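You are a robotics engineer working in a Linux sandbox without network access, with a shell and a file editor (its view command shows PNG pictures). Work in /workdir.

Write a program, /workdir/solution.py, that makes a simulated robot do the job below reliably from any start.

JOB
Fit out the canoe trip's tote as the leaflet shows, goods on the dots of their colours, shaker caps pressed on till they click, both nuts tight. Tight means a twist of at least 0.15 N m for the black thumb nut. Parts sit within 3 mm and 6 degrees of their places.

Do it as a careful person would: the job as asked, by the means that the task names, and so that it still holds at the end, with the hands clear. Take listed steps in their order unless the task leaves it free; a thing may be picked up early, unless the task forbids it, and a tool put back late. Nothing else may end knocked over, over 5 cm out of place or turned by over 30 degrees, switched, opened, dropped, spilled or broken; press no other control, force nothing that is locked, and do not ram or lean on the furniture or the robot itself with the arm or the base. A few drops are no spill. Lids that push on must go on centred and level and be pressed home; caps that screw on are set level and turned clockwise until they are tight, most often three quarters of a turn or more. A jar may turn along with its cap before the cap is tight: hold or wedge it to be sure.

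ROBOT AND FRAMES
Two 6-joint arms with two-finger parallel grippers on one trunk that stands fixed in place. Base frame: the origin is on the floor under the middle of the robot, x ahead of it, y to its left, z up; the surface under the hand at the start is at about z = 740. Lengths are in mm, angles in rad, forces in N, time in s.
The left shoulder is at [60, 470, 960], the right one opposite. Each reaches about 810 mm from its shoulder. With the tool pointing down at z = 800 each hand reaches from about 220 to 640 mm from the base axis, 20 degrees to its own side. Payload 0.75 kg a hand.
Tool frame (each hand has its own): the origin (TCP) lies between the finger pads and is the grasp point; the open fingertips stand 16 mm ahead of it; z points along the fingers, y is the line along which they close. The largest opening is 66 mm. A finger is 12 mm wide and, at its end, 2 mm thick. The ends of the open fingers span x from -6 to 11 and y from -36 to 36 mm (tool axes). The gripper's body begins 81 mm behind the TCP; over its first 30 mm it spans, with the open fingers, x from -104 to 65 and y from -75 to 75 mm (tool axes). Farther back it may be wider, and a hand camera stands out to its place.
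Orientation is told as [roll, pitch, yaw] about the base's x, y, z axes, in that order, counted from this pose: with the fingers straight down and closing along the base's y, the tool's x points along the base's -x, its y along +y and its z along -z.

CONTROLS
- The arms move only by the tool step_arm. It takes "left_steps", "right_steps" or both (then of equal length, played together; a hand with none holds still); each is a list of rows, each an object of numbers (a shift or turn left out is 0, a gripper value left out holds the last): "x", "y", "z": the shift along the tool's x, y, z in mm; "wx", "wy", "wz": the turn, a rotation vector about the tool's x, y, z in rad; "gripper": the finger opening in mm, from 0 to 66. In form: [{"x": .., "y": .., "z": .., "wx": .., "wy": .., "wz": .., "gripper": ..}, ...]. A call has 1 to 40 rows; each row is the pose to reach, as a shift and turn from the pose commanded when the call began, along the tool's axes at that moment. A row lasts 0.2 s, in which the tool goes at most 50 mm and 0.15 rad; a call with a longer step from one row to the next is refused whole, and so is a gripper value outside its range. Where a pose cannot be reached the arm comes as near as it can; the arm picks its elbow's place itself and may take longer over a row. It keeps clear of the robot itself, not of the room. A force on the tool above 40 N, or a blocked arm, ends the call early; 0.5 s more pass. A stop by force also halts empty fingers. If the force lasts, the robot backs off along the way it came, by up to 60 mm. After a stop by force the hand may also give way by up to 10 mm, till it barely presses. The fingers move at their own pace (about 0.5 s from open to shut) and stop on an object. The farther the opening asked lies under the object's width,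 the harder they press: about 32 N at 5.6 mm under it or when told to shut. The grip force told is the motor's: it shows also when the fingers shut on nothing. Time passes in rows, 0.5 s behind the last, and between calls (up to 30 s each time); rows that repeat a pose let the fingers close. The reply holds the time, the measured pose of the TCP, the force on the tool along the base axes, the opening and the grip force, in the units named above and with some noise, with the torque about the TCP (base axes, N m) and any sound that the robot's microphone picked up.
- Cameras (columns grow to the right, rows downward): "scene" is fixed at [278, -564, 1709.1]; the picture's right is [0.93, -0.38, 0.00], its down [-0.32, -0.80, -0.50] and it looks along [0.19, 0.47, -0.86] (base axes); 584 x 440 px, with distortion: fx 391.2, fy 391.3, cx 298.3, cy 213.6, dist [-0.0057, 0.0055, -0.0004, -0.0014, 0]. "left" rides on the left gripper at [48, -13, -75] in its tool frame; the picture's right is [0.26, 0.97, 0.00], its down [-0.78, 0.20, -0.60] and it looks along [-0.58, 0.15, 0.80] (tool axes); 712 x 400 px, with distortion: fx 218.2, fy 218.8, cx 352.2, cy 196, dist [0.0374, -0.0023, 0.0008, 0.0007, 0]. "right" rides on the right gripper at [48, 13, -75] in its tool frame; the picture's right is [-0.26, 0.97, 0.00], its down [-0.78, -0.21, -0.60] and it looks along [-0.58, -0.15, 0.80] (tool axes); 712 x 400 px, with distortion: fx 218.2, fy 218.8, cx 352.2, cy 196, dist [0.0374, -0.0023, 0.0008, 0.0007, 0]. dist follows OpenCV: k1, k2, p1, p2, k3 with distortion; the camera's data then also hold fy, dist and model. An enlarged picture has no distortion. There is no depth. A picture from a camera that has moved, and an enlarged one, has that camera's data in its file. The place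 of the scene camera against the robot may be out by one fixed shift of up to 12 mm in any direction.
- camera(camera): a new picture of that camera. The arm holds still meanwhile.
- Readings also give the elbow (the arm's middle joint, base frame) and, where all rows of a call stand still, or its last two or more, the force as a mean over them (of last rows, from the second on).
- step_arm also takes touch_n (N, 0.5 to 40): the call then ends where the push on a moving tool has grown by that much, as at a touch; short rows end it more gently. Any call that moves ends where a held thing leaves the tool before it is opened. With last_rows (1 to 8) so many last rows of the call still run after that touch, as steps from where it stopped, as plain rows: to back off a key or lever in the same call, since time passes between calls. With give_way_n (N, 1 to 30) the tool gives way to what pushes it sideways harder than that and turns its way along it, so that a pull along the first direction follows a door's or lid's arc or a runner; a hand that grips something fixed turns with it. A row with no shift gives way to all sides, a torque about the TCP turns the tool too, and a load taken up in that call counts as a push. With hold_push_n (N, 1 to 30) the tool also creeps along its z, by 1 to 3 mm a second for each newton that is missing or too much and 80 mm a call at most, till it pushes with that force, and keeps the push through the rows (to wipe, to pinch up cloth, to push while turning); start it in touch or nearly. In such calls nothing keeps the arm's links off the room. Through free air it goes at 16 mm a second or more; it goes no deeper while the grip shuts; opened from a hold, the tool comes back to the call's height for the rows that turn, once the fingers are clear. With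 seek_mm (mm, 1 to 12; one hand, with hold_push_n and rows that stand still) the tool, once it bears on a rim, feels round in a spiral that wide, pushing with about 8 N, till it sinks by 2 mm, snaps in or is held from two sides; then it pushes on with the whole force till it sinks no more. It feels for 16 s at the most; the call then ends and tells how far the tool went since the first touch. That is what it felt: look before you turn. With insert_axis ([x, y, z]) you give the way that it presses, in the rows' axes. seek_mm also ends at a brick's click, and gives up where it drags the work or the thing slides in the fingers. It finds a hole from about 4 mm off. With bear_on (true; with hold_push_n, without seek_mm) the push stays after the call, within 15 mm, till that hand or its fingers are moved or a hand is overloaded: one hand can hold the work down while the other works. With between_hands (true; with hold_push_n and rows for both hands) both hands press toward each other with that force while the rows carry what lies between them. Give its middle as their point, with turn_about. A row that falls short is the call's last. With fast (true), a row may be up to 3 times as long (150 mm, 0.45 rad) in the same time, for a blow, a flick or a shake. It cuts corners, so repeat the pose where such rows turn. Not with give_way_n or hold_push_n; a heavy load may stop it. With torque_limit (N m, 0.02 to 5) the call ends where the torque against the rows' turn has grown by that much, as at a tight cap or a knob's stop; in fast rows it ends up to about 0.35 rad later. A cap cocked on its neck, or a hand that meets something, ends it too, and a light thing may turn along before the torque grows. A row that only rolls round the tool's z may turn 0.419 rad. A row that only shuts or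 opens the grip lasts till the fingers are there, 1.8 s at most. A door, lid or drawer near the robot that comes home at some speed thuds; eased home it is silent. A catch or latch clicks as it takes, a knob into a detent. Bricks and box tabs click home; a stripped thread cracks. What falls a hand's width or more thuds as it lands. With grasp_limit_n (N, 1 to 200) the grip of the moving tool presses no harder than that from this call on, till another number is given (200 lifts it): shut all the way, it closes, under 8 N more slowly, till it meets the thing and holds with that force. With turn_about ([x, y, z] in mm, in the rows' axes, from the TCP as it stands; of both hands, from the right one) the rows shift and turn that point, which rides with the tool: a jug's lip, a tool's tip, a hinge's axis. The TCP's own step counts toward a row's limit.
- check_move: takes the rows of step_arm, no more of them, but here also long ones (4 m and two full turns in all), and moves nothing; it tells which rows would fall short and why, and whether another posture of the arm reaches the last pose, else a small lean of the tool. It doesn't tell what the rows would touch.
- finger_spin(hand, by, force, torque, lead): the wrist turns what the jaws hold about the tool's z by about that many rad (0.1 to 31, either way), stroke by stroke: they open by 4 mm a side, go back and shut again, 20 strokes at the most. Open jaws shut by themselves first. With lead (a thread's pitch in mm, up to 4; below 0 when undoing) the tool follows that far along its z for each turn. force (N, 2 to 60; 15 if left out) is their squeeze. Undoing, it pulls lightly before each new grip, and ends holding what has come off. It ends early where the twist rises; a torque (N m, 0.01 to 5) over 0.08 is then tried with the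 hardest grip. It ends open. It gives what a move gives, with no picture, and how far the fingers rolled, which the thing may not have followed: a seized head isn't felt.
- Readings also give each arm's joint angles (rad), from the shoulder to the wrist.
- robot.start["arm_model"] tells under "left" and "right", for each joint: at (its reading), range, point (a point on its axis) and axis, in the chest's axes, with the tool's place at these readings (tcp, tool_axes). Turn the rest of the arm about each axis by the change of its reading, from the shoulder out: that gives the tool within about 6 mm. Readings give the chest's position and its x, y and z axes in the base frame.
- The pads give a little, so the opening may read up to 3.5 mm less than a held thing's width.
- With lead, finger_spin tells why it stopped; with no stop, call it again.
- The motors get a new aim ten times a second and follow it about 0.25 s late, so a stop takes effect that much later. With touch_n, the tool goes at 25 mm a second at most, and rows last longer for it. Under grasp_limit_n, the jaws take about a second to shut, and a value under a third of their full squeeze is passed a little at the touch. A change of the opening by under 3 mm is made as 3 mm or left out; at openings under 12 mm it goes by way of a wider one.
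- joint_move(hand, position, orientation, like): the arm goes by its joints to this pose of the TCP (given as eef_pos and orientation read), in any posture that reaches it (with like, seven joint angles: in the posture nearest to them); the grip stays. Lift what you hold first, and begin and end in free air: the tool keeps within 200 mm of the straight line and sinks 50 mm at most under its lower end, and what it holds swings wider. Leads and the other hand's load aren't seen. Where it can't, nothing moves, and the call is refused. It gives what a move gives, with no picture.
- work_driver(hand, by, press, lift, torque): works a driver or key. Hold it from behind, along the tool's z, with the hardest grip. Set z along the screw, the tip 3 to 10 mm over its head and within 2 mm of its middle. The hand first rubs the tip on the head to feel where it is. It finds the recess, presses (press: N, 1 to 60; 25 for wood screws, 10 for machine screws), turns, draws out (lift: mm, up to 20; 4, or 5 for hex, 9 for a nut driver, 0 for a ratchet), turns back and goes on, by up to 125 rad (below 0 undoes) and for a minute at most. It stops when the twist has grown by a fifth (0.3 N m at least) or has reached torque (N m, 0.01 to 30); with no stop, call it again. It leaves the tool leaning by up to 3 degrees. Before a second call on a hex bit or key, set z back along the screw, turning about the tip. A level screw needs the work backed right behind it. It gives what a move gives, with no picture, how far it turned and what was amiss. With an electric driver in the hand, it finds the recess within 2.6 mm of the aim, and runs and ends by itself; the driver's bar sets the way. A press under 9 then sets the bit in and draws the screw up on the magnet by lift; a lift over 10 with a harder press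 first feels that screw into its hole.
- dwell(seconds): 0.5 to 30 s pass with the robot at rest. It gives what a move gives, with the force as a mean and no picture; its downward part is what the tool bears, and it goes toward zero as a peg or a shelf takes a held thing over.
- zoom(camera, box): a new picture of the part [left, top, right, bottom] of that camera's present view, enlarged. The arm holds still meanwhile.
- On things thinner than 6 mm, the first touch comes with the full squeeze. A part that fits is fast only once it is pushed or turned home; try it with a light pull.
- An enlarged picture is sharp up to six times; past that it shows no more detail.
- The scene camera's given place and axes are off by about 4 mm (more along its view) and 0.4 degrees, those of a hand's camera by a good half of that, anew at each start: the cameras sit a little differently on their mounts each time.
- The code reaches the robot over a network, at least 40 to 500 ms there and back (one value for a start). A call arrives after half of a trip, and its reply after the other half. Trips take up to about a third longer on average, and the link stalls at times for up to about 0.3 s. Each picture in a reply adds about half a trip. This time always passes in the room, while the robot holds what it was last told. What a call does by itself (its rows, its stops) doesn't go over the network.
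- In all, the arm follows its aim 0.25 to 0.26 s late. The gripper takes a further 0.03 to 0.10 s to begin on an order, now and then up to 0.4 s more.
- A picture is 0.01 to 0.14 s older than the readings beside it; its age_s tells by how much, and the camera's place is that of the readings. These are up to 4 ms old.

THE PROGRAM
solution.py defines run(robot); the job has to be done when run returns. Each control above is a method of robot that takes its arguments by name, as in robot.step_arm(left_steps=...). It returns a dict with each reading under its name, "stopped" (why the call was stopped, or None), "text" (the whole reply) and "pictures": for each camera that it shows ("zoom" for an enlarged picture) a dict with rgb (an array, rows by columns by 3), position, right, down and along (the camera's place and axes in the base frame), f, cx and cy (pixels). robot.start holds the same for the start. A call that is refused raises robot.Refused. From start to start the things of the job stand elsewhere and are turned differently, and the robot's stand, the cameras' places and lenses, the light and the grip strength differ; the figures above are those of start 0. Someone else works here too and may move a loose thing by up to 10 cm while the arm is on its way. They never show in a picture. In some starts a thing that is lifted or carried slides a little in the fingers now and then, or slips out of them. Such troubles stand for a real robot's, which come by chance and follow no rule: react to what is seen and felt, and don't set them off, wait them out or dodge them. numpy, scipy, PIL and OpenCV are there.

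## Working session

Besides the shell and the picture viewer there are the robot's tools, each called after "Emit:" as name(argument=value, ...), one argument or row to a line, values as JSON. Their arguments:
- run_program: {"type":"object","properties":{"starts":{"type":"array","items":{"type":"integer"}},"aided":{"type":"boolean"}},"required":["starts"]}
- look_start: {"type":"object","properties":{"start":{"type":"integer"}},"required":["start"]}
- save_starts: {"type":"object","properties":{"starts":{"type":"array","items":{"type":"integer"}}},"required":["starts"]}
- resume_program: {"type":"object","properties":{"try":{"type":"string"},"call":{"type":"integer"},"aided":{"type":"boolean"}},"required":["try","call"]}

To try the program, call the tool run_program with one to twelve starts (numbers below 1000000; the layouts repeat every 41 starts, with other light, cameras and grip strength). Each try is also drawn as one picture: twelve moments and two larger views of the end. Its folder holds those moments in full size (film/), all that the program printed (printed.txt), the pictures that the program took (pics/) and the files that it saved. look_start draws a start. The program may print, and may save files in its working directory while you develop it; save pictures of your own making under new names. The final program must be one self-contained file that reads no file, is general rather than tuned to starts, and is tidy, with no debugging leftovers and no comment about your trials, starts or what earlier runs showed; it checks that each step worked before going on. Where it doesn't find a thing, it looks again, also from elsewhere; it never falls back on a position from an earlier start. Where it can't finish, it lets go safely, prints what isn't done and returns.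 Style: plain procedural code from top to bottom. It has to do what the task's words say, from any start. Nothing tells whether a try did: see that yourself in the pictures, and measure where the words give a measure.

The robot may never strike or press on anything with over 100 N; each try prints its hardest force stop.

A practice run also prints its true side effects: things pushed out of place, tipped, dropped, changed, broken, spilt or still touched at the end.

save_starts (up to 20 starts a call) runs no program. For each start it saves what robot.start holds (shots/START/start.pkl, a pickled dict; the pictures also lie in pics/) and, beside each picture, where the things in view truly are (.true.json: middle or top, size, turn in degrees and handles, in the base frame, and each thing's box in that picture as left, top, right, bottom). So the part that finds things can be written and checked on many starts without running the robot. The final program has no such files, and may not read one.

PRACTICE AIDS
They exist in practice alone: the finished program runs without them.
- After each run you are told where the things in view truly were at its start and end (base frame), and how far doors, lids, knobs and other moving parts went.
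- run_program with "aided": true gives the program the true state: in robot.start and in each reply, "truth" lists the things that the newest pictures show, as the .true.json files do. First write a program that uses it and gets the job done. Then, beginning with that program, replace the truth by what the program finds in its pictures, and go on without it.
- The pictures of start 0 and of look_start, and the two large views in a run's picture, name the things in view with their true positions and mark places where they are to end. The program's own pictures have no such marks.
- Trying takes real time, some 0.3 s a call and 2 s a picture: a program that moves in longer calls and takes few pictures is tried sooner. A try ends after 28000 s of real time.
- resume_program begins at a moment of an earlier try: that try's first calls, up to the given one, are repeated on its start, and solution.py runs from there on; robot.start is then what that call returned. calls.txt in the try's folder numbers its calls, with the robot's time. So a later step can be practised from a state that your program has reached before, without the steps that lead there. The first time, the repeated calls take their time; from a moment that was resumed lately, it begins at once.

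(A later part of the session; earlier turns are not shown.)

```bash
cd /workdir/dev && ls | head -100; cp -r src src_1227e; wc -l src/*; cat build.sh; cat r.sh d.sh
```

```text
build.sh
cal1.py
cal2.py
d.sh
dry.py
dry2.py
dry3.py
e1.py
e2.py
e3.py
e4.py
e5.py
e6.py
e7.py
e8.py
ed.py
final_1227a.py
final_1227a2.py
flaskviews.pkl
geo.py
kfit.py
kin.py
lay.py
lg.py
lib0.py
lint.py
meas1.py
meas2.py
mk63.sh
mont.py
mv0.py
mv1.py
o1.txt
o2.txt
p1.py
p10.py
p11.py
p12.py
p13.py
p14.py
p15.py
p2.py
p3.py
p4.py
p5.py
p6.py
p7.py
p8.py
p9.py
plt.py
pnp.py
q1.py
q2.py
q20.py
q21.py
q22.py
q23.py
q24.py
q25.py
q26.py
q27.py
q28.py
q29.py
q3.py
q30.py
q31.py
q32.py
q33.py
q34.py
q35.py
q36.py
q37.py
q38.py
q39.py
q4.py
q40.py
q41.py
q42.py
q43.py
q44.py
q45.py
q46.py
q47.py
q48.py
q49.py
q5.py
q50.py
q51.py
q52.py
q53.py
q54.py
q55.py
q56.py
q57.py
q58.py
q59.py
q6.py
q60.py
q61.py
q62.py
   203 src/01_base.py
   188 src/02_motion.py
   268 src/03_shapes.py
   171 src/04_travel.py
   233 src/05_vision.py
   184 src/06_calib.py
   382 src/07_survey.py
   267 src/08_plan.py
   334 src/09_handle.py
   293 src/10_arrange.py
   288 src/11_steps.py
  2811 total
#!/bin/bash
# build.sh [test.py]  -> debug build with the given run();   build.sh final -> stripped
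cd /workdir/dev
if [ "$1" = final ]; then cat src/*.py | grep -v '#DBG$' > ../solution.py
else cat src/*.py $1 > ../solution.py; fi
python3 -m py_compile ../solution.py && wc -l ../solution.py
#!/bin/bash
# r.sh run : recovery story
W=${W:-190} ./d.sh $1 'settle|lower|dots|sight|calib|search |either way' | sed -E "s/'carry_out', //; s/np.float64//g" | grep -E "DROP|TROUBLE|closely|pick up|hand over|askew fit|aside |!!${2}" | grep -v 'snap' | grep -v "far: [0-9]*, the hardest at [0-9]* N'\]" | grep -v 'torque' | head -${N:-45}
#!/bin/bash
# d.sh run [extra grep -v pattern]
grep -v -E "${2:-XXXX}" /workdir/runs/$1/dbg.txt | sed -E 's/\[\[([0-9.]+, [0-9.]+)\](, \[[0-9., ]+\])*\]/[\1]/; s/ sd .*//; s/np.float32//; s/ +/ /g' | cut -c1-${W:-170}
```

```bash
cd /workdir/dev && cat src/11_steps.py
```

```text
# ---------------------------------------------------------------- the steps of the leaflet

STROKE = 2.3


def slot_in(thing, seat, half, mouths):
    """Lower a divider or the bar into its guides, which begin at the heights mouths, while the other hand watches."""
    tote, (*_, width, top, high) = named("tote")[0], HOLDS[thing["kind"]]
    hand, seat = fetch(thing, tote, seat)
    P, ends = tote["pose"] @ seat, [(-half, 0, 0), (half, 0, 0)]
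    turns = (0.3, -0.3, 0.0) if thing["kind"] == "long divider" else (0.0,)
    turn = next((turn for turn in turns
                 if joints_for(hand, over(hand, P @ pose(axes=rot_z(turn)), high), -0.05) is not None), 0.0)
    travel(hand, posture(hand, over(hand, P @ pose(axes=rot_z(turn)), high)))
    marks = apply(P, [(x, 0, z) for x in np.linspace(-half - 10, half + 10, 5) for z in (mouths[-1] + 3, high + top)])
    watch(OTHER[hand], marks, P[:3, 1])

    def look():
        check_held([snap(hand, np.vstack([around(tote["pose"] @ seat, 70, 60), around(tote["pose"], 70, 60),
                                          corners_of(thing)])),
                    snap(OTHER[hand], marks, 25)], hand, tote)
        dbg('    at', off_by(thing, tote["pose"] @ seat, ends))  #DBG
        return tote["pose"] @ seat

    def slides_home():
        height = mouths[-1] - 7
        while height > 0 and off_by(thing, look(), ends)[1] < height + 4.5:
            height = height - 13 if height > 16 else -3
            lower(hand, tote["pose"] @ seat, height, 2.0)
        if height < 0 and off_by(thing, tote["pose"] @ seat)[1] > 2:
            press(hand, apply(tool(hand), (0, 0, 10)), [10])
        return height < 0 and max(off_by(thing, look(), ends)) < 2.5

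    if turn:
        glide(hand, over(hand, look(), high))
    for _ in range(6):
        glide(hand, over(hand, look(), high))
        if all(enter(hand, tote["pose"] @ seat, mouth, ends) for mouth in mouths) and slides_home():
            let_go(hand, width + 8, 40)
            thing.update(on=tote, pose=tote["pose"] @ seat)
            return
        lift(hand, high - off_by(thing, tote["pose"] @ seat)[1])
    raise Trouble(f"the {thing['name']} doesn't go in")


def put_long_divider():
    slot_in(named("long divider")[0], flat(0, 0, z=FLOOR), 133.8, [WALL - FLOOR])


def put_short_divider(number):
    """The short dividers go in from the right to the left."""
    x = (number - 1) * PITCH * np.sign(named("tote")[0]["pose"][1, 0])
    waiting = [thing for thing in named("short divider") if thing["on"] is not named("tote")[0]]
    divider = max(waiting, key=lambda thing: (can_take(thing), not thing["on"]))
    slot_in(divider, flat(x, 0, math.pi / 2, FLOOR), 67.9, [60.0, WALL - FLOOR])


def dot_of(good):
    return pose(DOTS[list(GOODS).index(good["name"])])


def sits_on_dot(hand, good, within):
    """Look at a thing in the tote, from elsewhere if it doesn't show well; returns whether it stands on its dot."""
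    tote = named("tote")[0]
    open_wide(hand)
    for attempt in range(2):
        if attempt or np.linalg.norm(tool(hand)[:3, 3] - good["pose"][:3, 3]) > 220:
            watch(hand, around(good["pose"], 25, 90) + 50 * UP, UP, 220.0 - 30 * attempt)
        views = [snap(hand, around(good["pose"], 60, 110))]
        fit_standing(views, tote)
        if fit_rider(views, good) >= 0.4:
            dbg('  on dot', good['name'], off_by(good, tote['pose'] @ dot_of(good))[0])  #DBG
            return off_by(good, tote["pose"] @ dot_of(good))[0] < within
    good["on"] = None
    raise Trouble(f"the {good['name']} doesn't show in the tote")


def put_good(name):
    """Stand one of the goods on its dot, and set it right as long as the picture shows it off."""
    tote, good = named("tote")[0], named(name)[0]
    for within in (1.7, 1.9, 2.0, 2.1):
        hand, seat = fetch(good, tote, dot_of(good))
        travel(hand, posture(hand, over(hand, tote["pose"] @ seat, 72)))
        check_held([snap(hand, np.vstack([around(tote["pose"] @ seat, 60, 60), corners_of(good)]))], hand, tote)
        P = tote["pose"] @ seat
        glide(hand, over(hand, P, 68))
        glide(hand, over(hand, P, 15), 10.0)
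        stand(hand, P, 1.1)
        leave(hand, P, tote)
        if sits_on_dot(hand, good, within):
            return
    raise Trouble(f"the {name} doesn't stay on its dot")


def put_cap(name):
    """Set the nearest cap on a shaker and press it till it snaps."""
    tote, shaker = named("tote")[0], named(name)[0]
    if shaker["kind"] == "capped shaker":
        return put_good(name)
    cap = min(named("cap"), key=lambda cap: np.linalg.norm(cap["pose"][:2, 3] - (250, 0)))
    hand, seat = fetch(cap, shaker, pose((0, 0, 76)))
    travel(hand, posture(hand, over(hand, shaker["pose"] @ seat, 35)))
    for _ in range(4):
        views = [snap(hand, np.vstack([around(shaker["pose"] @ seat, 60, 10), corners_of(cap)]))]
        check_held(views, hand, tote)
        fit_rider(views, shaker)
        P = shaker["pose"] @ seat
        glide(hand, over(hand, P, 23))
        hover(hand, P, 10, [(0, 0, 0)], 0.6)
        if lower(hand, P, -1, 3.0) < 5 and press(hand, cap["pose"][:3, 3], (14, 18, 22, 26, 30)):
            break
        glide(hand, over(hand, P, 35))
    else:
        raise Trouble(f"the cap doesn't snap onto the {name}")
    forget(cap)
    shaker.update({"kind": "capped shaker", "in hand": cap["in hand"] @ pose(-75 * UP), "home": (shaker["pose"], tote)})
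    ARMS[hand]["held"] = shaker
    P = pose(apply(tote["pose"], dot_of(shaker)[:3, 3]), P[:3, :3])
    stand(hand, P, 1.1)
    leave(hand, P, tote)
    if not sits_on_dot(hand, shaker, 1.9):
        put_good(name)


def check_goods():
    """Before the bar shuts them in, look at all goods once more and set right any that has left its dot."""
    for good in sorted((named(name)[0] for name in GOODS), key=lambda good: good["pose"][1, 3]):
        hand = nearest_hand(good["pose"])
        park(OTHER[hand])
        if not good["on"] or not sits_on_dot(hand, good, 2.1):
            put_good(good["name"])


def put_bar():
    slot_in(named("bar")[0], flat(0, 0, z=POST), STUD_X, [STUD - POST])


def twist(hand):
    """The torque with which the hand turns clockwise, friction included."""
    return -ARMS[hand]["torque"] @ tool(hand)[:3, 2]


def tighten(hand, idle):
    """Turn on in small steps, far enough for the pads to bite on the nut's facets; returns the highest twist."""
    twists = [0.0]
    while len(twists) < 15 and twists[-1] < 0.28 and SIDE[hand] * ARMS[hand]["aim"][5] > -2.85:
        roll(hand, 0.05, 0.03)
        twists.append(twist(hand) - idle)
    dbg('    twists', np.array(twists[1:]), idle)  #DBG
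    return max(twists)


def stroke(hand):
    """How far the wrist may still turn clockwise in this stroke."""
    return STROKE + SIDE[hand] * ARMS[hand]["aim"][5]


def turn_nut(hand, idles):
    """Turn the nut in the fingers through a stroke with the wrist alone; returns whether it got tight."""
    while stroke(hand) > 0.1:
        went = roll(hand, min(stroke(hand), 1.7), 0.15, torque_limit=0.1)
        dbg('    turned', stroke(hand), went, twist(hand), apply(tool(hand), (0, 0, 10)) - STATE['P'][:3, 3], ARMS[hand]['width'])  #DBG
        if ARMS[hand]["width"] < 22:
            return False
        if went and twist(hand) < np.median(idles) + 0.08:
            idles.append(twist(hand))
        else:
            highest = tighten(hand, np.median(idles))
            if highest > 0.13:
                return highest > 0.21
    return False


def stud_seat(side):
    """The seat of the nut on the left (1) or right (-1) stud."""
    return flat(side * STUD_X * np.sign(named("tote")[0]["pose"][1, 0]), 0, z=POST + 16)


def start_nut(side):
    """Set a nut on a stud and give it a first turn, so that the thread holds it."""
    tote = named("tote")[0]
    nut = max((nut for nut in named("nut") if "side" not in nut), key=lambda nut: side * nut["pose"][1, 3])
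    hand, seat = fetch(nut, tote, stud_seat(side))
    seat = seat @ pose(axes=rot_z(STROKE - SIDE[hand] * posture(hand, over(hand, tote["pose"] @ seat, 30))[5]))
    for _ in range(4):
        T = over(hand, tote["pose"] @ seat, 30)
        aside = joints_for(hand, T @ pose((-28, 0, 0)))
        travel(hand, posture(hand, T) if aside is None else aside)
        check_held([snap(hand, np.vstack([around(tote["pose"] @ seat, 45, 10), corners_of(nut)]))], hand, tote)
        P = tote["pose"] @ seat
        glide(hand, over(hand, P, 25))
        hover(hand, P, 11, [(0, 0, 0)], 0.5)
        lower(hand, P, 2.5, 3.0)
        roll(hand, stroke(hand), 0.15)
        shows = fit_held([snap(hand, np.vstack([around(P, 45, 10), corners_of(nut)]))], hand, tote) >= 0.4
        aside, height = off_by(nut, tote["pose"] @ seat)
        dbg('  started', aside, height)  #DBG
        if shows and aside < 1.8 and height < 7.5:
            let_go(hand, 40, 30)
            nut.update(on=tote, side=side, pose=tote["pose"] @ seat @ pose(height * UP))
            return
        roll(hand, stroke(hand) - 2 * STROKE, 0.3)
        lift(hand, 20)
    raise Trouble("the nut doesn't start on its stud")


def nut_height(hand, nut, seat):
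    """Look at a nut on its stud; returns how high it stands over its seat."""
    tote = named("tote")[0]
    open_wide(hand)
    views = [snap(hand, around(tote["pose"] @ seat, 45, 22))]
    fit_standing(views, tote)
    nut["pose"] = tote["pose"] @ seat @ pose(off_by(nut, tote["pose"] @ seat)[1] * UP)
    share = overall(fit(views, [nut], [loose(nut, (0.5, 0.5, 2.5))]))
    dbg('  nut height', share, apply(inverse(tote["pose"] @ seat), nut["pose"][:3, 3]))  #DBG
    if share < 0.35:
        raise Trouble("the nut doesn't show on its stud")
    return off_by(nut, tote["pose"] @ seat)[1]


def tighten_nut(side):
    """Run a nut down stroke by stroke; the fingers stay over the bar, and go up while the wrist turns back."""
    tote, seat = named("tote")[0], stud_seat(side)
    nut = next(nut for nut in named("nut") if nut.get("side") == side)
    hand = nearest_hand(nut["pose"])
    travel(hand, posture(hand, pose(apply(tote["pose"] @ seat, 50 * UP), pointing_down(outward(hand, nut["pose"])))))
    idles, tight = [0.07], 0
    for _ in range(14):
        roll(hand, stroke(hand) - STROKE - 2.75, 0.4)
        height = nut_height(hand, nut, seat)
        place = apply(tote["pose"] @ seat, (22.5 + 0.7 * height) * UP)
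        STATE['P'] = tote["pose"] @ seat  #DBG
        settle(hand, pose(place, pointing_down(yaw_of(tool(hand)) + math.pi)), [(0, 0, 10)], 1.0)
        close_on(hand, 27.3)
        tight = tight + 1 if turn_nut(hand, idles) else 0
        let_go(hand, OPEN, 25)
        if tight >= 2 and nut_height(hand, nut, seat) < 2.5:
            return
    raise Trouble("the nut doesn't get tight")


# ---------------------------------------------------------------- the job

def steps():
    """The steps in the leaflet's order, as (what it is for, function, arguments)."""
    inner_first = sorted(GOODS, key=lambda name: (-GOODS[name][2], abs(GOODS[name][1])))
    return ([("the tote's place", arrange, ()), ("the long divider", put_long_divider, ())]
            + [(f"short divider {number + 1}", put_short_divider, (number,)) for number in range(3)]
            + [(f"the {name}", put_good, (name,)) for name in inner_first]
            + [(f"the {name}'s cap", put_cap, (name,)) for name in inner_first[4:]]
            + [("the check of the goods", check_goods, ()), ("the bar", put_bar, ())]
            + [(f"{doing} the {name} nut", step, (SIDE[name],))
               for doing, step in (("starting", start_nut), ("tightening", tighten_nut)) for name in HANDS[::-1]])


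def carry_out(step, arguments):
    """Do a step; after a mishap, look where everything is, stand up what has fallen over, and do it again."""
    for attempt in range(6):
        try:
            if attempt:
                free_hands()
                find_again()
                set_right()
            return step(*arguments)
        except (Trouble, STATE["robot"].Refused) as trouble:
            print(f"Mishap: {trouble}.")
            dbg('TROUBLE', trouble, [f.name for f in traceback.extract_tb(trouble.__traceback__)]); keep(f'trouble{STATE["calls"] - 1}')  #DBG
    raise Trouble("a step keeps failing")


def run(robot):
    wake(robot)
    to_do = steps()
    try:
        find_tote_and_calibrate()
        find_all()
        while to_do:
            keep(f'k{len(steps()) - len(to_do)}')  #DBG
            carry_out(*to_do[0][1:])
            to_do.pop(0)
    except Exception as trouble:
        dbg(traceback.format_exc()[-900:])  #DBG
        print(f"Stopped: {trouble}. Not done: " + ", ".join(name for name, *_ in to_do) + ".")
    try:
        free_hands()
    except Exception as trouble:
        dbg(traceback.format_exc()[-900:])  #DBG
        print(f"The hands aren't drawn back: {trouble}.")
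```

```bash
cd /workdir/dev && cat src/09_handle.py src/02_motion.py
```

```text
# ---------------------------------------------------------------- looking, taking and leaving

SLIDES = ([pose(axes=rot_y(turn)) for turn in np.radians(range(-28, 29, 4))]
          + [pose((x, 0, z), rot_y(turn))
             for x in (-5, 0, 5) for z in (-4, 0, 4, 8) for turn in (-0.1, 0, 0.1) if x or z])


def corners_of(thing):
    return apply(thing["pose"], np.vstack(SHAPES[thing["kind"]]["corners"]))


def around(P, half, height):
    return apply(P, [(a * half, b * half, z) for a in (-1, 1) for b in (-1, 1) for z in (0, height)])


def level(thing):
    put(thing, flat(*thing["pose"][:2, 3], yaw_of(thing["pose"])))


def fit_standing(views, thing, doubt=2.5):
    """Fit a thing that stands on the table, with all that is on it; raises Trouble if it isn't there."""
    level(thing)
    group = [thing] + riders_of(thing)
    turn = 0.0 if thing["kind"] in ROUND else 0.3 * doubt
    entry = loose(thing, (doubt, doubt, 0.3 if thing["kind"] == "bar" else 0.8), (0.15, 0.15, turn))
    shares = fit(views, group, [entry])
    dbg('    fit', thing['name'], overall(shares), sum(n for _, n in shares), 'moved', six(inverse(entry['first']) @ thing['pose']))  #DBG
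    if overall(shares) < 0.42:
        put(thing, entry["first"])
        raise Trouble(f"the {thing['name']} isn't where it was")


def fit_rider(views, thing):
    """Fit a thing by itself on the base on which it stands; returns the share of its edges that were found."""
    entry = loose(thing, (2, 2, 0.3), (0.2, 0.2, 0))
    share = overall(fit(views, [thing], [entry]))
    dbg('    rider', thing['name'], share, thing['pose'][:3, 3] - entry['first'][:3, 3])  #DBG
    if share < 0.4:
        thing["pose"] = entry["first"]
    return share


def fit_held(views, hand, base=None):
    """Fit the thing in the hand, which may have slid in the fingers, and the one that it is going to.

    Returns the share of the held thing's edges that were found.
    """
    held, T = ARMS[hand]["held"], tool(hand)
    pinch, group = T @ pose((0, 0, 10)), [] if base is None else [base] + riders_of(base)
    first = held["pose"]

    def in_fingers():
        return loose(held, (1.5, 0.3, 1.5), (0.3, 1.5, 0.3), pinch)

    def fit_all():
        free = [in_fingers()] + [loose(view, 1.5, 0.3, T) for view in views if view["hand"] != hand]
        if base is not None:
            level(base)
            free.append(loose(base, (2, 2, 0.8), (0.15, 0.15, 0.6), pose((*T[:2, 3], TABLE))))
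        shares = fit(views, [held] + group, free)
        dbg('    held', held['name'], np.array(shares[0]), overall(shares[1:]), 'slid', six(inverse(pinch) @ held['pose'] @ inverse(first) @ pinch), 'base', six(inverse(free[-1]['about']) @ free[-1]['item']['pose'] @ inverse(free[-1]['first']) @ free[-1]['about']))  #DBG
        if base is not None and overall(shares[1:]) < 0.4:
            put(base, free[-1]["first"])
            raise Trouble(f"the {base['name']} isn't where it was")
        return overall(shares[:1])

    def best_of(poses):
        tries = []
        for held["pose"] in poses:
            tries.append((overall(fit(views, [held], [in_fingers()])), held["pose"]))
        return max(tries, key=lambda entry: entry[0])

    share = fit_all()
    if share < 0.6 or len(views) > 1 and share < 0.75:
        tries = [(share + 0.1, held["pose"])]
        room = HOLDS[held["kind"]][3] - apply(inverse(first), pinch[:3, 3])[2]
        sunk = best_of([first @ pose(-depth * UP) for depth in np.arange(0, max(room, 0) + 5, 3.0)])[1]
        for start in (first, sunk):
            tries.append(best_of([pinch @ slide @ inverse(pinch) @ start for slide in SLIDES]))
        held["pose"] = max(tries, key=lambda entry: entry[0])[1]
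        share = fit_all()
    held["in hand"] = inverse(T) @ held["pose"]
    return share


def check_held(views, hand, base):
    if fit_held(views, hand, base) < 0.4:
        raise Trouble(f"the {ARMS[hand]['held']['name']} doesn't show in the fingers")


def watch(hand, points, toward, distance=280.0):
    """Move a free hand to where its camera sees as many of the points as it can, looking roughly along toward."""
    rng, middle, stands = np.random.default_rng(4), points.mean(0), []
    solids, blinds = obstacles(hand), solids_of(THINGS + other_arm(hand), -0.6)
    for _ in range(500):
        yaw, pitch = rng.uniform(-math.pi, math.pi), rng.uniform(0.5, 1.3)
        sight = math.cos(pitch) * heading(yaw) - math.sin(pitch) * UP
        eye = middle - sight * distance * rng.uniform(0.8, 1.5)
        T = lookout(hand, middle, eye, yaw + rng.normal() * 0.6)
        q = joints_for(hand, T, 0.1)
        if q is not None and T[2, 3] > TABLE + 190 and T[2, 2] < -0.45:
            view = wide_view(hand, T)
            seen = (in_frame(view, project(view, points), 20) & ~hidden(points, eye, blinds)
                    & ~hidden(points, eye, solids_of(fingers(T, OPEN), 2.0)))
            stands.append((3 * seen.mean() + abs(sight @ toward) - np.linalg.norm(eye - middle) / distance, q))
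    open_wide(hand)
    stands = [q for _, q in sorted(stands, key=lambda stand: -stand[0])
              if room_for(moving_parts(hand, q), solids) >= FAR]
    for q in stands[:6]:
        legs = route(hand, ARMS[hand]["aim"], q)
        if legs:
            return follow(hand, legs)
    raise Trouble(f"the {hand} hand finds no place to look from")


def open_wide(hand):
    if ARMS[hand]["width"] < OPEN - 3:
        set_fingers(hand, OPEN)


def look_before_grasp(thing, hand):
    views = [snap(hand, corners_of(thing), 15)]
    if thing.get("askew"):
        first, tries = thing["pose"], []
        for wide in (3.5, 6.0, 10.0):
            thing["pose"] = first
            shares = [overall(fit_askew(views, thing, doubt)) for doubt in (wide, 1.0)]
            tries.append((shares[-1] - 0.015 * wide, thing["pose"]))
        share, thing["pose"] = max(tries, key=lambda entry: entry[0])
        shows = share > 0.36
        dbg('    askew fit', np.array([s for s, _ in tries]), six(inverse(first) @ thing['pose']))  #DBG
    else:
        fit_standing(views, thing.get("on") or thing)
        shows = not thing.get("on") or fit_rider(views, thing) >= 0.25 or thing["kind"] not in ROUND
    if not shows:
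        thing["on"] = None
        raise Trouble(f"the {thing['name']} isn't where it was")


def grasp(thing, hand, grip, opening, rise, width):
    """Look at the thing and grip it where it is that wide, from right above or, if it is askew, along the fingers."""
    arm, way = ARMS[hand], -(thing["pose"] @ grip)[:3, 2] if thing.get("askew") else UP
    travel(hand, posture(hand, shifted(thing["pose"] @ grip, rise * way)))
    open_wide(hand)
    look_before_grasp(thing, hand)
    P, T = thing["pose"], thing["pose"] @ grip
    if opening < OPEN - 3:
        set_fingers(hand, opening)
    if thing.get("askew"):
        glide(hand, shifted(T, 0.7 * rise * way))
    glide(hand, shifted(T, 12 * way))
    settle(hand, T, [(0, 0, 10)], 0.6 if thing["kind"] == "nut" else 1.0, way)
    close_on(hand, width)
    dbg('  gripped', thing['name'], arm['width'], six(inverse(T) @ tool(hand)))  #DBG
    if abs(arm["width"] + 1.2 - width) > 3.0:
        set_fingers(hand, opening)
        glide(hand, shifted(T, rise * way))
        raise Trouble(f"the {thing['name']} isn't in the fingers")
    seat = inverse(tool(hand)) @ P
    thing["in hand"] = shifted(seat, (0, -(seat @ grip @ (0, 0, 10, 1))[1], 0))
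    arm["held"], ARMS[OTHER[hand]]["held"] = thing, None


def take(thing, plan):
    """Grip the thing as planned, and lift it."""
    hand, place = plan["hand"], source_of(thing)
    thing["pose"] = plan["from"]["pose"]
    grasp(thing, hand, plan["grip"], place["opening"], place["rise"], HOLDS[thing["kind"]][2])
    thing.update(home=(thing["pose"], thing.get("on")), on=None)
    lift(hand, place["rise"])


def lift(hand, rise):
    """Take the fingers straight up; at the end of the arm's reach the hand leans for it."""
    path = [raised(hand, ARMS[hand]["q"], height) for height in np.linspace(0, rise, 2 + int(rise / 10))[1:]]
    path = [q for q in path if q is not None]
    if path and not sweep(hand, path, 15.0):
        raise Trouble(f"the {hand} hand was stopped on its way up")


def let_go(hand, opening, rise):
    """Open the fingers and lift them straight off the thing."""
    ARMS[hand]["held"] = None
    set_fingers(hand, min(OPEN, opening))
    lift(hand, rise)


def over(hand, P, height):
    """The tool pose that holds the thing in the hand that high over the pose P."""
    return shifted(P @ inverse(ARMS[hand]["held"]["in hand"]), height * UP)


def hover(hand, P, height, marks, within):
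    """Bring the held thing that high over P, with its marks right to within that much sideways."""
    settle(hand, over(hand, P, height), apply(ARMS[hand]["held"]["in hand"], marks), within)


def lower(hand, P, height, pace=6.0):
    """Push the held thing down to that height over P; returns how far over P it got."""
    if not glide(hand, over(hand, P, height), pace, pressing=True):
        raise Trouble(f"the {hand} hand was stopped on its way down")
    dbg('    lower', height, six(inverse(P) @ ARMS[hand]['held']['pose']), ARMS[hand]['force'])  #DBG
    return ARMS[hand]["held"]["pose"][2, 3] - P[2, 3]


def off_by(thing, P, marks=((0, 0, 0),)):
    """How far the thing's marks lie from their places, sideways and in height."""
    miss = apply(thing["pose"], marks) - apply(P, marks)
    return np.linalg.norm(miss[:, :2], axis=1).max(), np.abs(miss[:, 2]).max()


def stand(hand, P, within):
    """Stand the held thing down at P; it is lifted and set down again while it lands too far off."""
    for attempt in range(5):
        hover(hand, P, 3, [(0, 0, 0)], 0.7 * within)
        height = lower(hand, P, -2.5, 4.0)
        if height > 4.0:
            raise Trouble(f"the {ARMS[hand]['held']['name']} doesn't go down")
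        if off_by(ARMS[hand]["held"], P)[0] < within * (1 + 0.15 * attempt):
            return


def enter(hand, P, mouth, ends):
    """Feed the held thing into guides that begin at the height mouth; returns whether it went in."""
    for _ in range(5):
        hover(hand, P, mouth + 3, ends, 0.6)
        if lower(hand, P, mouth - 7, 2.0) < mouth - 4.5:
            return True
    return False


def leave(hand, P, base):
    """Let go of the held thing, which stands at about P."""
    thing = ARMS[hand]["held"]
    thing.update(on=base, pose=pose((*thing["pose"][:2, 3], P[2, 3]), P[:3, :3]))
    place = source_of(thing)
    let_go(hand, place["opening"], place["rise"])


def set_down(hand, P, base):
    """Stand the held thing at P, on the table or on a base."""
    thing = ARMS[hand]["held"]
    travel(hand, posture(hand, over(hand, P, site(thing, P, base)["rise"])))
    fit_held([snap(hand, corners_of(thing), 15)], hand)
    if "divider" in thing["kind"]:
        enter(hand, P, 14, [(-50, 0, 0), (50, 0, 0)])
    else:
        hover(hand, P, 6, [(0, 0, 0)], 1.5)
    lower(hand, P, -3, 3.0)
    leave(hand, P, base)


def hand_over(giver, places):
    """Pass the held thing to the other hand."""
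    thing = ARMS[giver]["held"]
    grip, opening, offer = exchange_plan(giver, places)
    dbg('hand over', giver, thing['name'], six(inverse(thing['in hand'])), six(grip), offer)  #DBG
    travel(giver, offer)
    check_held([snap(giver, corners_of(thing), 15)], giver, None)
    thing["askew"] = True
    grasp(thing, OTHER[giver], grip, opening, APPROACH, HOLDS[thing["kind"]][2])
    set_fingers(giver, min(OPEN, ARMS[giver]["width"] + 14))
    glide(giver, aimed(giver) @ pose((0, 0, -APPROACH)), 10.0)
    park(giver)


def bring_round(hand, places):
    """Pass the held thing from hand to hand till the grip suits one of the places; returns hand, pose and base."""
    thing = ARMS[hand]["held"]
    for passes in range(4):
        if passes:
            hand_over(hand, places)
            hand = OTHER[hand]
        check_held([snap(hand, corners_of(thing), 15)], hand, None)
        for place in places:
            found = stances(place, hand, inverse(thing["in hand"]))
            if found:
                thing["askew"] = False
                return hand, min(found, key=lambda stance: stance["cost"])["pose"], place["base"]
    raise Trouble(f"no grip on the {thing['name']} suits its place")


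def put_back(hand):
    """Stand the held thing where it was taken, or else on the nearest free spot that a hand reaches."""
    thing = ARMS[hand]["held"]
    places = [thing["home"]] if "home" in thing and has_room(thing, thing["home"][0]) else []
    if "divider" not in thing["kind"]:
        spots = sorted(free_spots(thing), key=lambda P: np.linalg.norm(P[:3, 3] - thing["pose"][:3, 3]))
        places += [(P, None) for P in spots[::2]]
    set_down(*bring_round(hand, [site(thing, P, base) for P, base in places]))


def lay_down(hand):
    """Lower the held thing, as it is, till it or the hand is about to touch, and let go of it."""
    solids, path = obstacles(hand), [ARMS[hand]["aim"]]
    for depth in range(3, 450, 3):
        q = joints_for(hand, shifted(aimed(hand), -depth * UP), -0.07)
        if q is None or room_for(moving_parts(hand, q), solids) < 1:
            break
        path.append(q)
    sweep(hand, path, 10.0)
    let_go(hand, ARMS[hand]["width"] + 12, 40)


def free_hands():
    """Put back what a hand still holds, and take both hands up and away."""
    for hand in HANDS:
        if ARMS[hand]["held"] is not None and ARMS[hand]["held"]["kind"] in HOLDS and ARMS[hand]["width"] > 2:
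            try:
                put_back(hand)
            except Trouble as trouble:
                print(f"Mishap: {trouble}.")
                dbg('TROUBLE', trouble, [f.name for f in traceback.extract_tb(trouble.__traceback__)])  #DBG
            break
    for hand, arm in ARMS.items():
        if arm["held"] is not None and arm["held"]["kind"] in HOLDS:
            arm["held"]["askew"] = True
            if arm["width"] > 2:
                lay_down(hand)
        arm["held"] = None
        if arm["width"] < OPEN - 3:
            set_fingers(hand, min(OPEN, arm["width"] + 10))
        higher = raised(hand, arm["q"], 60.0)
        if higher is not None and tool(hand)[2, 3] < TABLE + 230:
            sweep(hand, [higher], 15.0)
        open_wide(hand)
    try:
        park("left")
    except Trouble as trouble:
        print(f"Mishap: {trouble}.")
    for hand in HANDS[::-1]:
        park(hand)


# ---------------------------------------------------------------- motion

PLAY = np.array([4.5, 12.0, 8.0, 3.0, 4.0, 4.0]) * 1e-3
STIFFNESS = np.array([85.0, 235.0, 210.0, 25.0, 85.0, 10.0])
OPEN = 66.0
SPREAD = np.random.default_rng(0).random(20000)


def note(reply):
    """Take in the readings of a reply."""
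    STATE["text"] = reply["text"]
    STATE['calls'] = STATE.get('calls', -1) + 1; STATE['time'] = reply.get('time_s', STATE.get('time', 0))  #DBG
    if 'truth' in reply: STATE['truth'] = reply['truth']  #DBG
    for hand in HANDS:
        if hand + "_eef_pos" in reply:
            arm = ARMS[hand]
            axes = Rotation.from_euler("xyz", reply[hand + "_orientation"]).as_matrix() @ pointing_down(0.0)
            arm["read"] = pose(reply[hand + "_eef_pos"], axes)
            arm["q"] = backward(hand, pose(arm["read"][:3, 3] + arm["bias"][:3], rot_about(arm["bias"][3:]) @ axes))
            arm["width"] = reply[hand + "_width"]
            arm["force"] = np.array(reply[hand + "_contact_force"])
            arm["torque"] = np.array(reply[hand + "_wrist_torque"])
            carry_along(hand)
    return reply


def carry_along(hand):
    held = ARMS[hand]["held"]
    if held is not None:
        held["pose"] = tool(hand) @ held["in hand"]


def wake(robot):
    STATE.clear()
    STATE["robot"] = robot
    THINGS.clear()
    MISSING.clear()
    for hand in HANDS:
        ARMS[hand] = {"trim": np.zeros(30), "stand": np.eye(4), "bias": np.zeros(6), "slack": np.zeros(6),
                      "held": None, "looks": 0}
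    note(robot.start)
    for arm in ARMS.values():
        arm["aim"] = arm["q"].copy()


def tool(hand):
    return true_tool(hand, ARMS[hand]["q"])


def restart(hand):
    """After a stop, or a move that the robot made by itself, the command lies where the arm is."""
    ARMS[hand].update(aim=ARMS[hand]["q"].copy(), slack=np.zeros(6))


def play_rows(hand, path, pressing=False, **options):
    """Send one row for each set of joint angles, leading each joint by the play that its friction takes up."""
    arm = ARMS[hand]
    while len(path):
        start = inverse(forward(hand, arm["aim"] + arm["slack"]))
        aim, slack, rows = arm["aim"], arm["slack"], []
        for q in path[:40]:
            lead = np.clip(slack + 4 * (q - aim), -PLAY, PLAY)
            step = twist_of(start @ forward(hand, q + lead))
            if rows and np.linalg.norm(step[3:]) > 2.6:
                break
            aim, slack = q, lead
            rows.append(dict(zip(("x", "y", "z", "wx", "wy", "wz"), map(float, step))))
        path = path[len(rows):]
        reply = note(STATE["robot"].step_arm(**{hand + "_steps": rows}, **options))
        arm.update(aim=aim if pressing else arm["q"].copy(), slack=slack)
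        extra = [l for l in reply['text'].split('\n') if not l.startswith(('time_s', 'left_', 'right_', 'chest', 'stops so far')) and 'joints allow' not in l]  #DBG
        if extra: dbg('  !!', hand, extra)  #DBG
        if STATE.get('trace'): dbg('      rows', hand, len(rows), 'miss', tool(hand)[:3, 3] - true_tool(hand, aim)[:3, 3], 'F', arm['force'], 'w', arm['width'])  #DBG
        if reply["stopped"] or "out of reach" in reply["text"]:
            restart(hand)
            return False
    return True


def paced(hand, path, pace):
    """Fill in a path of joint angles so that no row is longer than pace, with a gentle start and end."""
    path = np.array(path)
    fine = np.concatenate([np.linspace(a, b, 2 + int(np.abs(b - a).max() / 0.05))[1:] for a, b in zip(path, path[1:])])
    fine = np.vstack([path[:1], fine])
    poses = [forward(hand, q) for q in fine]
    steps = [max(np.linalg.norm(b[:3, 3] - a[:3, 3]) / pace,
                 np.linalg.norm(b[:3, :3] - a[:3, :3]) / 1.414 / (pace / 330),
                 1e-6) for a, b in zip(poses, poses[1:])]
    along = np.concatenate([[0], np.cumsum(steps)])
    count = int(along[-1] + (2.0 if along[-1] > 0.5 else 1.0))
    weights = np.minimum(1.0, np.minimum(np.arange(count), np.arange(count)[::-1]) * 0.5 + 0.5)
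    marks = np.cumsum(weights) / weights.sum() * along[-1]
    return [np.array([np.interp(mark, along, joint) for joint in fine.T]) for mark in marks]


def sweep(hand, path, pace=30.0, **options):
    return play_rows(hand, paced(hand, [ARMS[hand]["aim"], *path], pace), **options)


def line_to(hand, A, B, spacing=10.0):
    """Joint angles along the straight line from A to B, or None where it leaves the arm's reach."""
    count = 1 + int(max(np.linalg.norm(B[:3, 3] - A[:3, 3]), 150 * np.linalg.norm(turn_of(inverse(A) @ B))) / spacing)
    path = [joints_for(hand, between(A, B, (i + 1) / count), -0.07) for i in range(count)]
    if any(q is None for q in path) or any(np.abs(a - b).max() > 1 for a, b in zip(path, path[1:])):
        return None
    return path


def posture(hand, T):
    q = joints_for(hand, T, -0.07)
    if q is None:
        raise Trouble(f"the {hand} hand can't reach its place")
    return q


def aimed(hand):
    return true_tool(hand, ARMS[hand]["aim"])


def glide(hand, T, pace=15.0, **options):
    """Move the tool along a straight line to T."""
    path = line_to(hand, aimed(hand), T, min(pace, 10.0))
    if path is None:
        raise Trouble(f"the {hand} hand can't reach along its line")
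    return sweep(hand, path, pace, **options)


def set_fingers(hand, width, **options):
    """Open or shut the fingers while the arm keeps its command."""
    note(STATE["robot"].step_arm(**{hand + "_steps": [{"gripper": float(width)}] * 3}, **options))


def close_on(hand, width):
    """Bring the fingers gently up to a thing of that width, then squeeze it."""
    openings = [width + 2, width - 1.5, width - 4.5] if width > 16 else []
    note(STATE["robot"].step_arm(**{hand + "_steps": [{"gripper": float(w)} for w in openings + [0, 0, 0]]}))


def press(hand, point, forces):
    """Push straight down at a point with each force in turn until a snap is heard, and ease off again.

    Each joint is sent as far beyond its place as its share of the load bends it, so nothing pushes sideways.
    """
    arm = ARMS[hand]
    start, local, heard = arm["q"].copy(), apply(inverse(tool(hand)), point), False
    levers = np.array([point[2] - apply(true_tool(hand, start + 1e-4 * unit), local)[2] for unit in np.eye(6)]) / 0.1
    for force in forces:
        goal = start + force * levers / STIFFNESS
        went = play_rows(hand, [*np.linspace(arm["aim"], goal, 6)[1:], goal], pressing=True)
        heard = "snap" in STATE["text"]
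        dbg('    press', force, apply(tool(hand), local) - point, arm['force'])  #DBG
        if heard or not went:
            break
    play_rows(hand, np.linspace(arm["aim"], arm["q"], 6)[1:])
    return heard


def roll(hand, by, step, **options):
    """Turn the wrist alone, clockwise as the hand sees it; returns whether it went all the way."""
    aim = ARMS[hand]["aim"]
    goal = aim + (0, 0, 0, 0, 0, -SIDE[hand] * by)
    return play_rows(hand, [*np.linspace(aim, goal, 2 + int(abs(by) / step))[1:], goal, goal], pressing=True, **options)


def settle(hand, T, marks, within, way=UP):
    """Bring the tool down to T so that the marks (tool frame) are right to within that much sideways.

    A joint stops most evenly when it has been running, so every try comes from above with a slight turn that
    keeps all joints moving. What is left of the miss is averaged over the tries and taken out.
    """
    arm, goal, middle = ARMS[hand], posture(hand, T), apply(T, np.mean(marks, axis=0))
    starts = [joints_for(hand, pose(middle + 13 * way, rot_about(0.035 * turn - 0.0175)) @ pose(-middle) @ T, -0.15)
              for turn in SPREAD[:180].reshape(-1, 3)]
    run = max((goal - q for q in starts if q is not None),
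              key=lambda run: np.abs(run / (5, 9, 9, 13, 13, 3)).min(), default=0 * goal)
    for attempt in range(14):
        rows = paced(hand, [arm["aim"], goal - run], 15.0)
        rows += [goal - run * t for t in (1.0, 0.72, 0.46, 0.24, 0.08, 0.0)]
        if not play_rows(hand, rows, pressing=True):
            raise Trouble(f"the {hand} hand met something")
        arm["aim"] = arm["aim"] + (arm["q"] - arm["aim"]) / min(attempt + 1.3, 4)
        miss = apply(tool(hand), marks) - apply(T, marks)
        allowed = within * (1 + 0.08 * attempt)
        if np.linalg.norm(miss[:, :2], axis=1).max() < allowed and np.abs(miss[:, 2]).max() < 0.6 + allowed:
            break
    dbg('    settle', hand, attempt + 1, np.linalg.norm(miss[:, :2], axis=1).max(), miss[:, 2])  #DBG
```

```bash
cd /workdir/dev && ls /workdir/runs | grep '^061'; for s in 226 228; do echo == $s; N=30 ./r.sh 061_start$s; done
```

```text
061_start217
061_start218
061_start219
061_start220
061_start221
061_start222
061_start223
061_start224
061_start225
061_start226
061_start227
061_start228
== 226
[90 151s] aside bar left 0.01 [1.5, 0.0, 19.5, 0.0, 180.0, 0.0] [440.41, 386.86, 740.0, 0.0, 0.0, -31.16]
[791 1722s] TROUBLE the left hand can't reach along its line ['put_bar', 'slot_in', 'glide']
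[1013 2262s] TROUBLE the bar doesn't go in ['put_bar', 'slot_in']
== 228
[88 141s] aside bar left 0.02 [1.5, 0.0, 19.5, 0.0, 180.0, 0.0] [485.01, 399.98, 740.0, 0.0, 0.0, -0.11]
[251 444s] TROUBLE the long divider doesn't go in ['put_long_divider', 'slot_in']
[658 1230s] TROUBLE the cap isn't where it was ['put_cap', 'fetch', 'take', 'grasp', 'look_before_grasp', 'fit_standing']
[711 1309s] !! right ['heard: thud', 'stopped in row 8 (right hand): the held thing left the tool; the commanded pose is now the measured one']
[711 1309s] TROUBLE the right hand was stopped on its way ['put_cap', 'travel', 'follow']
[759 1378s] closely cap 0.7400000095367432 166 [408.61, -206.62, 739.84, -0.23, -0.07, 40.0]
[759 1378s] closely cap 0.46000000834465027 197 [408.38, -206.41, 751.8, 168.69, 61.4, 0.01]
```

```bash
cd /workdir/dev && W=200 ./d.sh 061_start228 'dots|sight|calib|search' | awk -F'[][ ]' '$2>=150 && $2<=252' | sed -E "s/np.float64//g" | head -90
```

```text
[150 299s] lower 36.0 [2.05, 0.19, 38.71, 0.16, -0.31, 0.05] [0.7, -1.2, 2.8]
[152 304s] settle left 2 0.62 [-0.03, 0.41]
[153 306s] lower 36.0 [1.03, -0.21, 37.05, 0.05, -0.19, 0.06] [-1.3, 2.4, 4.0]
[155 306s] held long divider [0.45, 582.0] 0.8 slid [0.13, -0.39, -0.06, -0.22, -2.06, -0.14] base [-0.12, -0.46, -0.23, -0.03, -0.07, 0.08]
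[155 306s] held long divider [0.85, 570.0] 0.8 slid [0.05, 0.01, 2.37, -0.0, -4.4, -0.04] base [0.02, 0.05, 0.01, 0.04, 0.11, -0.07]
[155 306s] at ((4.316893789812763), (43.60659816995678))
[158 316s] held long divider [0.86, 582.0] 0.81 slid [-0.12, 0.02, 0.0, -0.13, -0.89, 0.25] base [0.1, 0.14, -0.35, 0.05, 0.06, 0.06]
[158 316s] at ((4.274218796295315), (66.3163263630812))
[173 348s] settle left 14 1.22 [-0.76, 0.2]
[174 350s] lower 36.0 [-0.37, -0.32, 36.41, 0.15, 0.21, -0.12] [-0.1, 0.0, 1.1]
[176 350s] held long divider [0.86, 586.0] 0.81 slid [0.15, 0.01, -0.02, 0.07, 0.0, -0.17] base [-0.15, -0.17, -0.17, 0.05, 0.14, -0.03]
[176 350s] at ((0.6723917720880719), (36.91964110580386))
[177 353s] lower 23.0 [0.25, -0.19, 24.38, 0.31, -0.05, 0.03] [0.3, -0.5, 0.6]
[179 353s] held long divider [0.85, 566.0] 0.81 slid [-0.0, -0.02, -0.05, -0.02, -0.01, -0.0] base [0.03, 0.27, -0.18, 0.07, 0.15, 0.01]
[179 353s] at ((0.42135817192685476), (24.638961364033094))
[180 356s] lower 10.0 [-0.55, -0.39, 10.0, 0.24, 0.21, -0.02] [-1.5, 0.9, 0.9]
[182 356s] held long divider [0.82, 536.0] 0.76 slid [-0.03, 0.01, 0.06, 0.01, -0.05, -0.06] base [0.22, 0.04, -0.2, 0.09, 0.13, -0.0]
[182 356s] at ((0.7253767442480121), (10.357401254162824))
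[183 359s] lower -3 [1.83, 0.4, 6.49, 0.35, -0.43, 0.06] [-4.4, 8.9, 9.5]
[184 360s] press 10 [-0.95, 0.91, -2.17] [-1.7, 6.5, 10.0]
[187 362s] held long divider [0.83, 517.0] 0.82 slid [0.06, -0.05, -0.27, -0.01, -0.17, -0.02] base [-1.34, -1.43, -0.27, 0.12, 0.1, 0.68]
[187 362s] at ((0.47630261848027255), (6.469600287412277))
[190 364s] held long divider [0.87, 607.0] 0.81 slid [0.15, 0.07, 0.34, 0.0, -0.27, 0.02] base [-0.23, 0.01, -0.46, 0.08, 0.05, 0.07]
[190 364s] at ((3.9819820393825385), (55.62741104071074))
[196 377s] settle left 5 0.65 [-0.34, 0.44]
[197 379s] lower 36.0 [-0.7, 0.02, 37.26, 0.18, 0.24, 0.14] [-0.9, 2.6, 2.6]
[199 379s] held long divider [0.86, 585.0] 0.82 slid [-0.1, 0.05, 0.19, 0.05, -2.07, -0.09] base [-0.19, 0.17, -0.04, 0.1, 0.13, -0.02]
[199 379s] at ((0.9084456342113744), (40.40150890346615))
[200 381s] lower 23.0 [-0.59, -0.13, 23.55, -0.02, 0.04, 0.13] [-4.3, 6.5, -0.1]
[202 381s] held long divider [0.86, 562.0] 0.79 slid [0.02, -0.01, -0.32, -0.12, -0.18, 0.05] base [0.22, -0.23, -0.11, 0.09, 0.11, 0.01]
[202 381s] at ((0.7098907130483064), (24.119104921156577))
[203 384s] lower 10.0 [1.09, 0.72, 19.32, 0.32, -0.62, 0.05] [-3.2, 8.3, 10.4]
[205 384s] held long divider [0.85, 555.0] 0.81 slid [-0.07, -0.06, -0.28, 0.22, 0.09, 0.0] base [0.11, -0.37, 0.04, 0.07, 0.17, -0.02]
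[205 384s] at ((1.0565032318598209), (20.835951988677607))
[208 386s] held long divider [0.85, 597.0] 0.74 slid [0.16, 0.04, 0.21, -0.12, -0.14, 0.01] base [0.1, 0.05, -0.63, 0.05, 0.07, 0.05]
[208 386s] at ((1.105230025623708), (55.04756453118682))
[212 394s] settle left 3 0.21 [-0.14, 0.5]
[213 396s] lower 36.0 [0.39, 0.04, 36.41, 0.09, 0.04, -0.1] [0.1, -0.1, 0.6]
[215 396s] held long divider [0.86, 584.0] 0.81 slid [-0.09, 0.05, 0.31, 0.04, -0.05, -0.0] base [0.07, 0.08, -0.41, 0.05, 0.17, 0.0]
[215 396s] at ((0.6531399531851151), (35.08950507932627))
[216 399s] lower 23.0 [-0.53, -0.49, 22.28, 0.15, 0.11, -0.01] [-2.2, 5.2, 2.6]
[218 399s] held long divider [0.84, 558.0] 0.8 slid [0.02, -0.11, -0.54, -0.02, -0.01, -0.03] base [-0.3, -0.35, -0.08, 0.06, 0.19, -0.03]
[218 399s] at ((0.5762319950874717), (22.845416639161158))
[219 402s] lower 10.0 [0.82, 0.53, 21.27, 0.33, -0.42, 0.05] [-4.4, 11.4, 11.4]
[221 402s] held long divider [0.86, 556.0] 0.8 slid [-0.01, -0.0, 0.03, 0.11, -0.02, -0.04] base [-0.02, -0.4, 0.04, 0.1, 0.16, 0.11]
[221 402s] at ((0.892642330713765), (22.202691441560773))
[224 404s] held long divider [0.86, 597.0] 0.8 slid [0.05, 0.02, 0.11, 0.08, 0.09, -0.04] base [-0.1, -0.0, -0.43, 0.05, 0.12, 0.14]
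[224 404s] at ((1.050858016031238), (54.35573742358838))
[232 421s] settle left 7 0.74 [0.33, -0.39]
[233 422s] lower 36.0 [-0.39, -0.14, 38.42, -0.02, 0.39, 0.02] [-3.1, 5.6, 4.4]
[235 422s] held long divider [0.86, 591.0] 0.82 slid [0.08, 0.05, -0.09, 0.19, -1.86, 0.15] base [0.02, -0.09, -0.38, 0.07, 0.1, 0.01]
[235 422s] at ((1.037726944326151), (41.188705527073125))
[238 424s] held long divider [0.86, 596.0] 0.8 slid [-0.28, -0.03, 0.07, -0.13, -0.14, 0.01] base [-0.21, 0.29, -0.51, -0.03, 0.03, 0.04]
[238 424s] at ((2.067712587393305), (58.0800180199609))
[244 437s] settle left 5 0.5 [-0.82, -0.88]
[245 439s] lower 36.0 [-0.17, 0.05, 36.43, 0.08, -0.03, 0.09] [2.0, -2.5, 0.7]
[247 439s] held long divider [0.85, 583.0] 0.8 slid [0.33, 0.01, 0.0, -0.22, -0.08, -0.03] base [0.21, -0.06, -0.29, 0.07, 0.13, -0.04]
[247 439s] at ((0.747349882491023), (36.3534450354681))
[248 442s] lower 23.0 [1.08, 0.06, 30.28, 0.4, -0.43, 0.15] [-4.6, 8.9, 5.9]
[250 442s] held long divider [0.85, 569.0] 0.81 slid [0.03, -0.01, -0.17, 0.02, -0.02, -0.1] base [-0.4, -0.63, -0.03, 0.11, 0.12, 0.19]
[250 442s] at ((0.7400160509475598), (31.279804215175886))
[251 444s] TROUBLE the long divider doesn't go in ['carry_out', 'put_long_divider', 'slot_in']
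[251 444s] KEEP trouble250
[252 444s] held long divider [0.89, 122.0] 0.0 slid [-0.0, -0.09, -0.4, -0.07, 0.58, 0.09] base [-0.0, -0.09, -0.4, -0.07, 0.58, 0.09]
```

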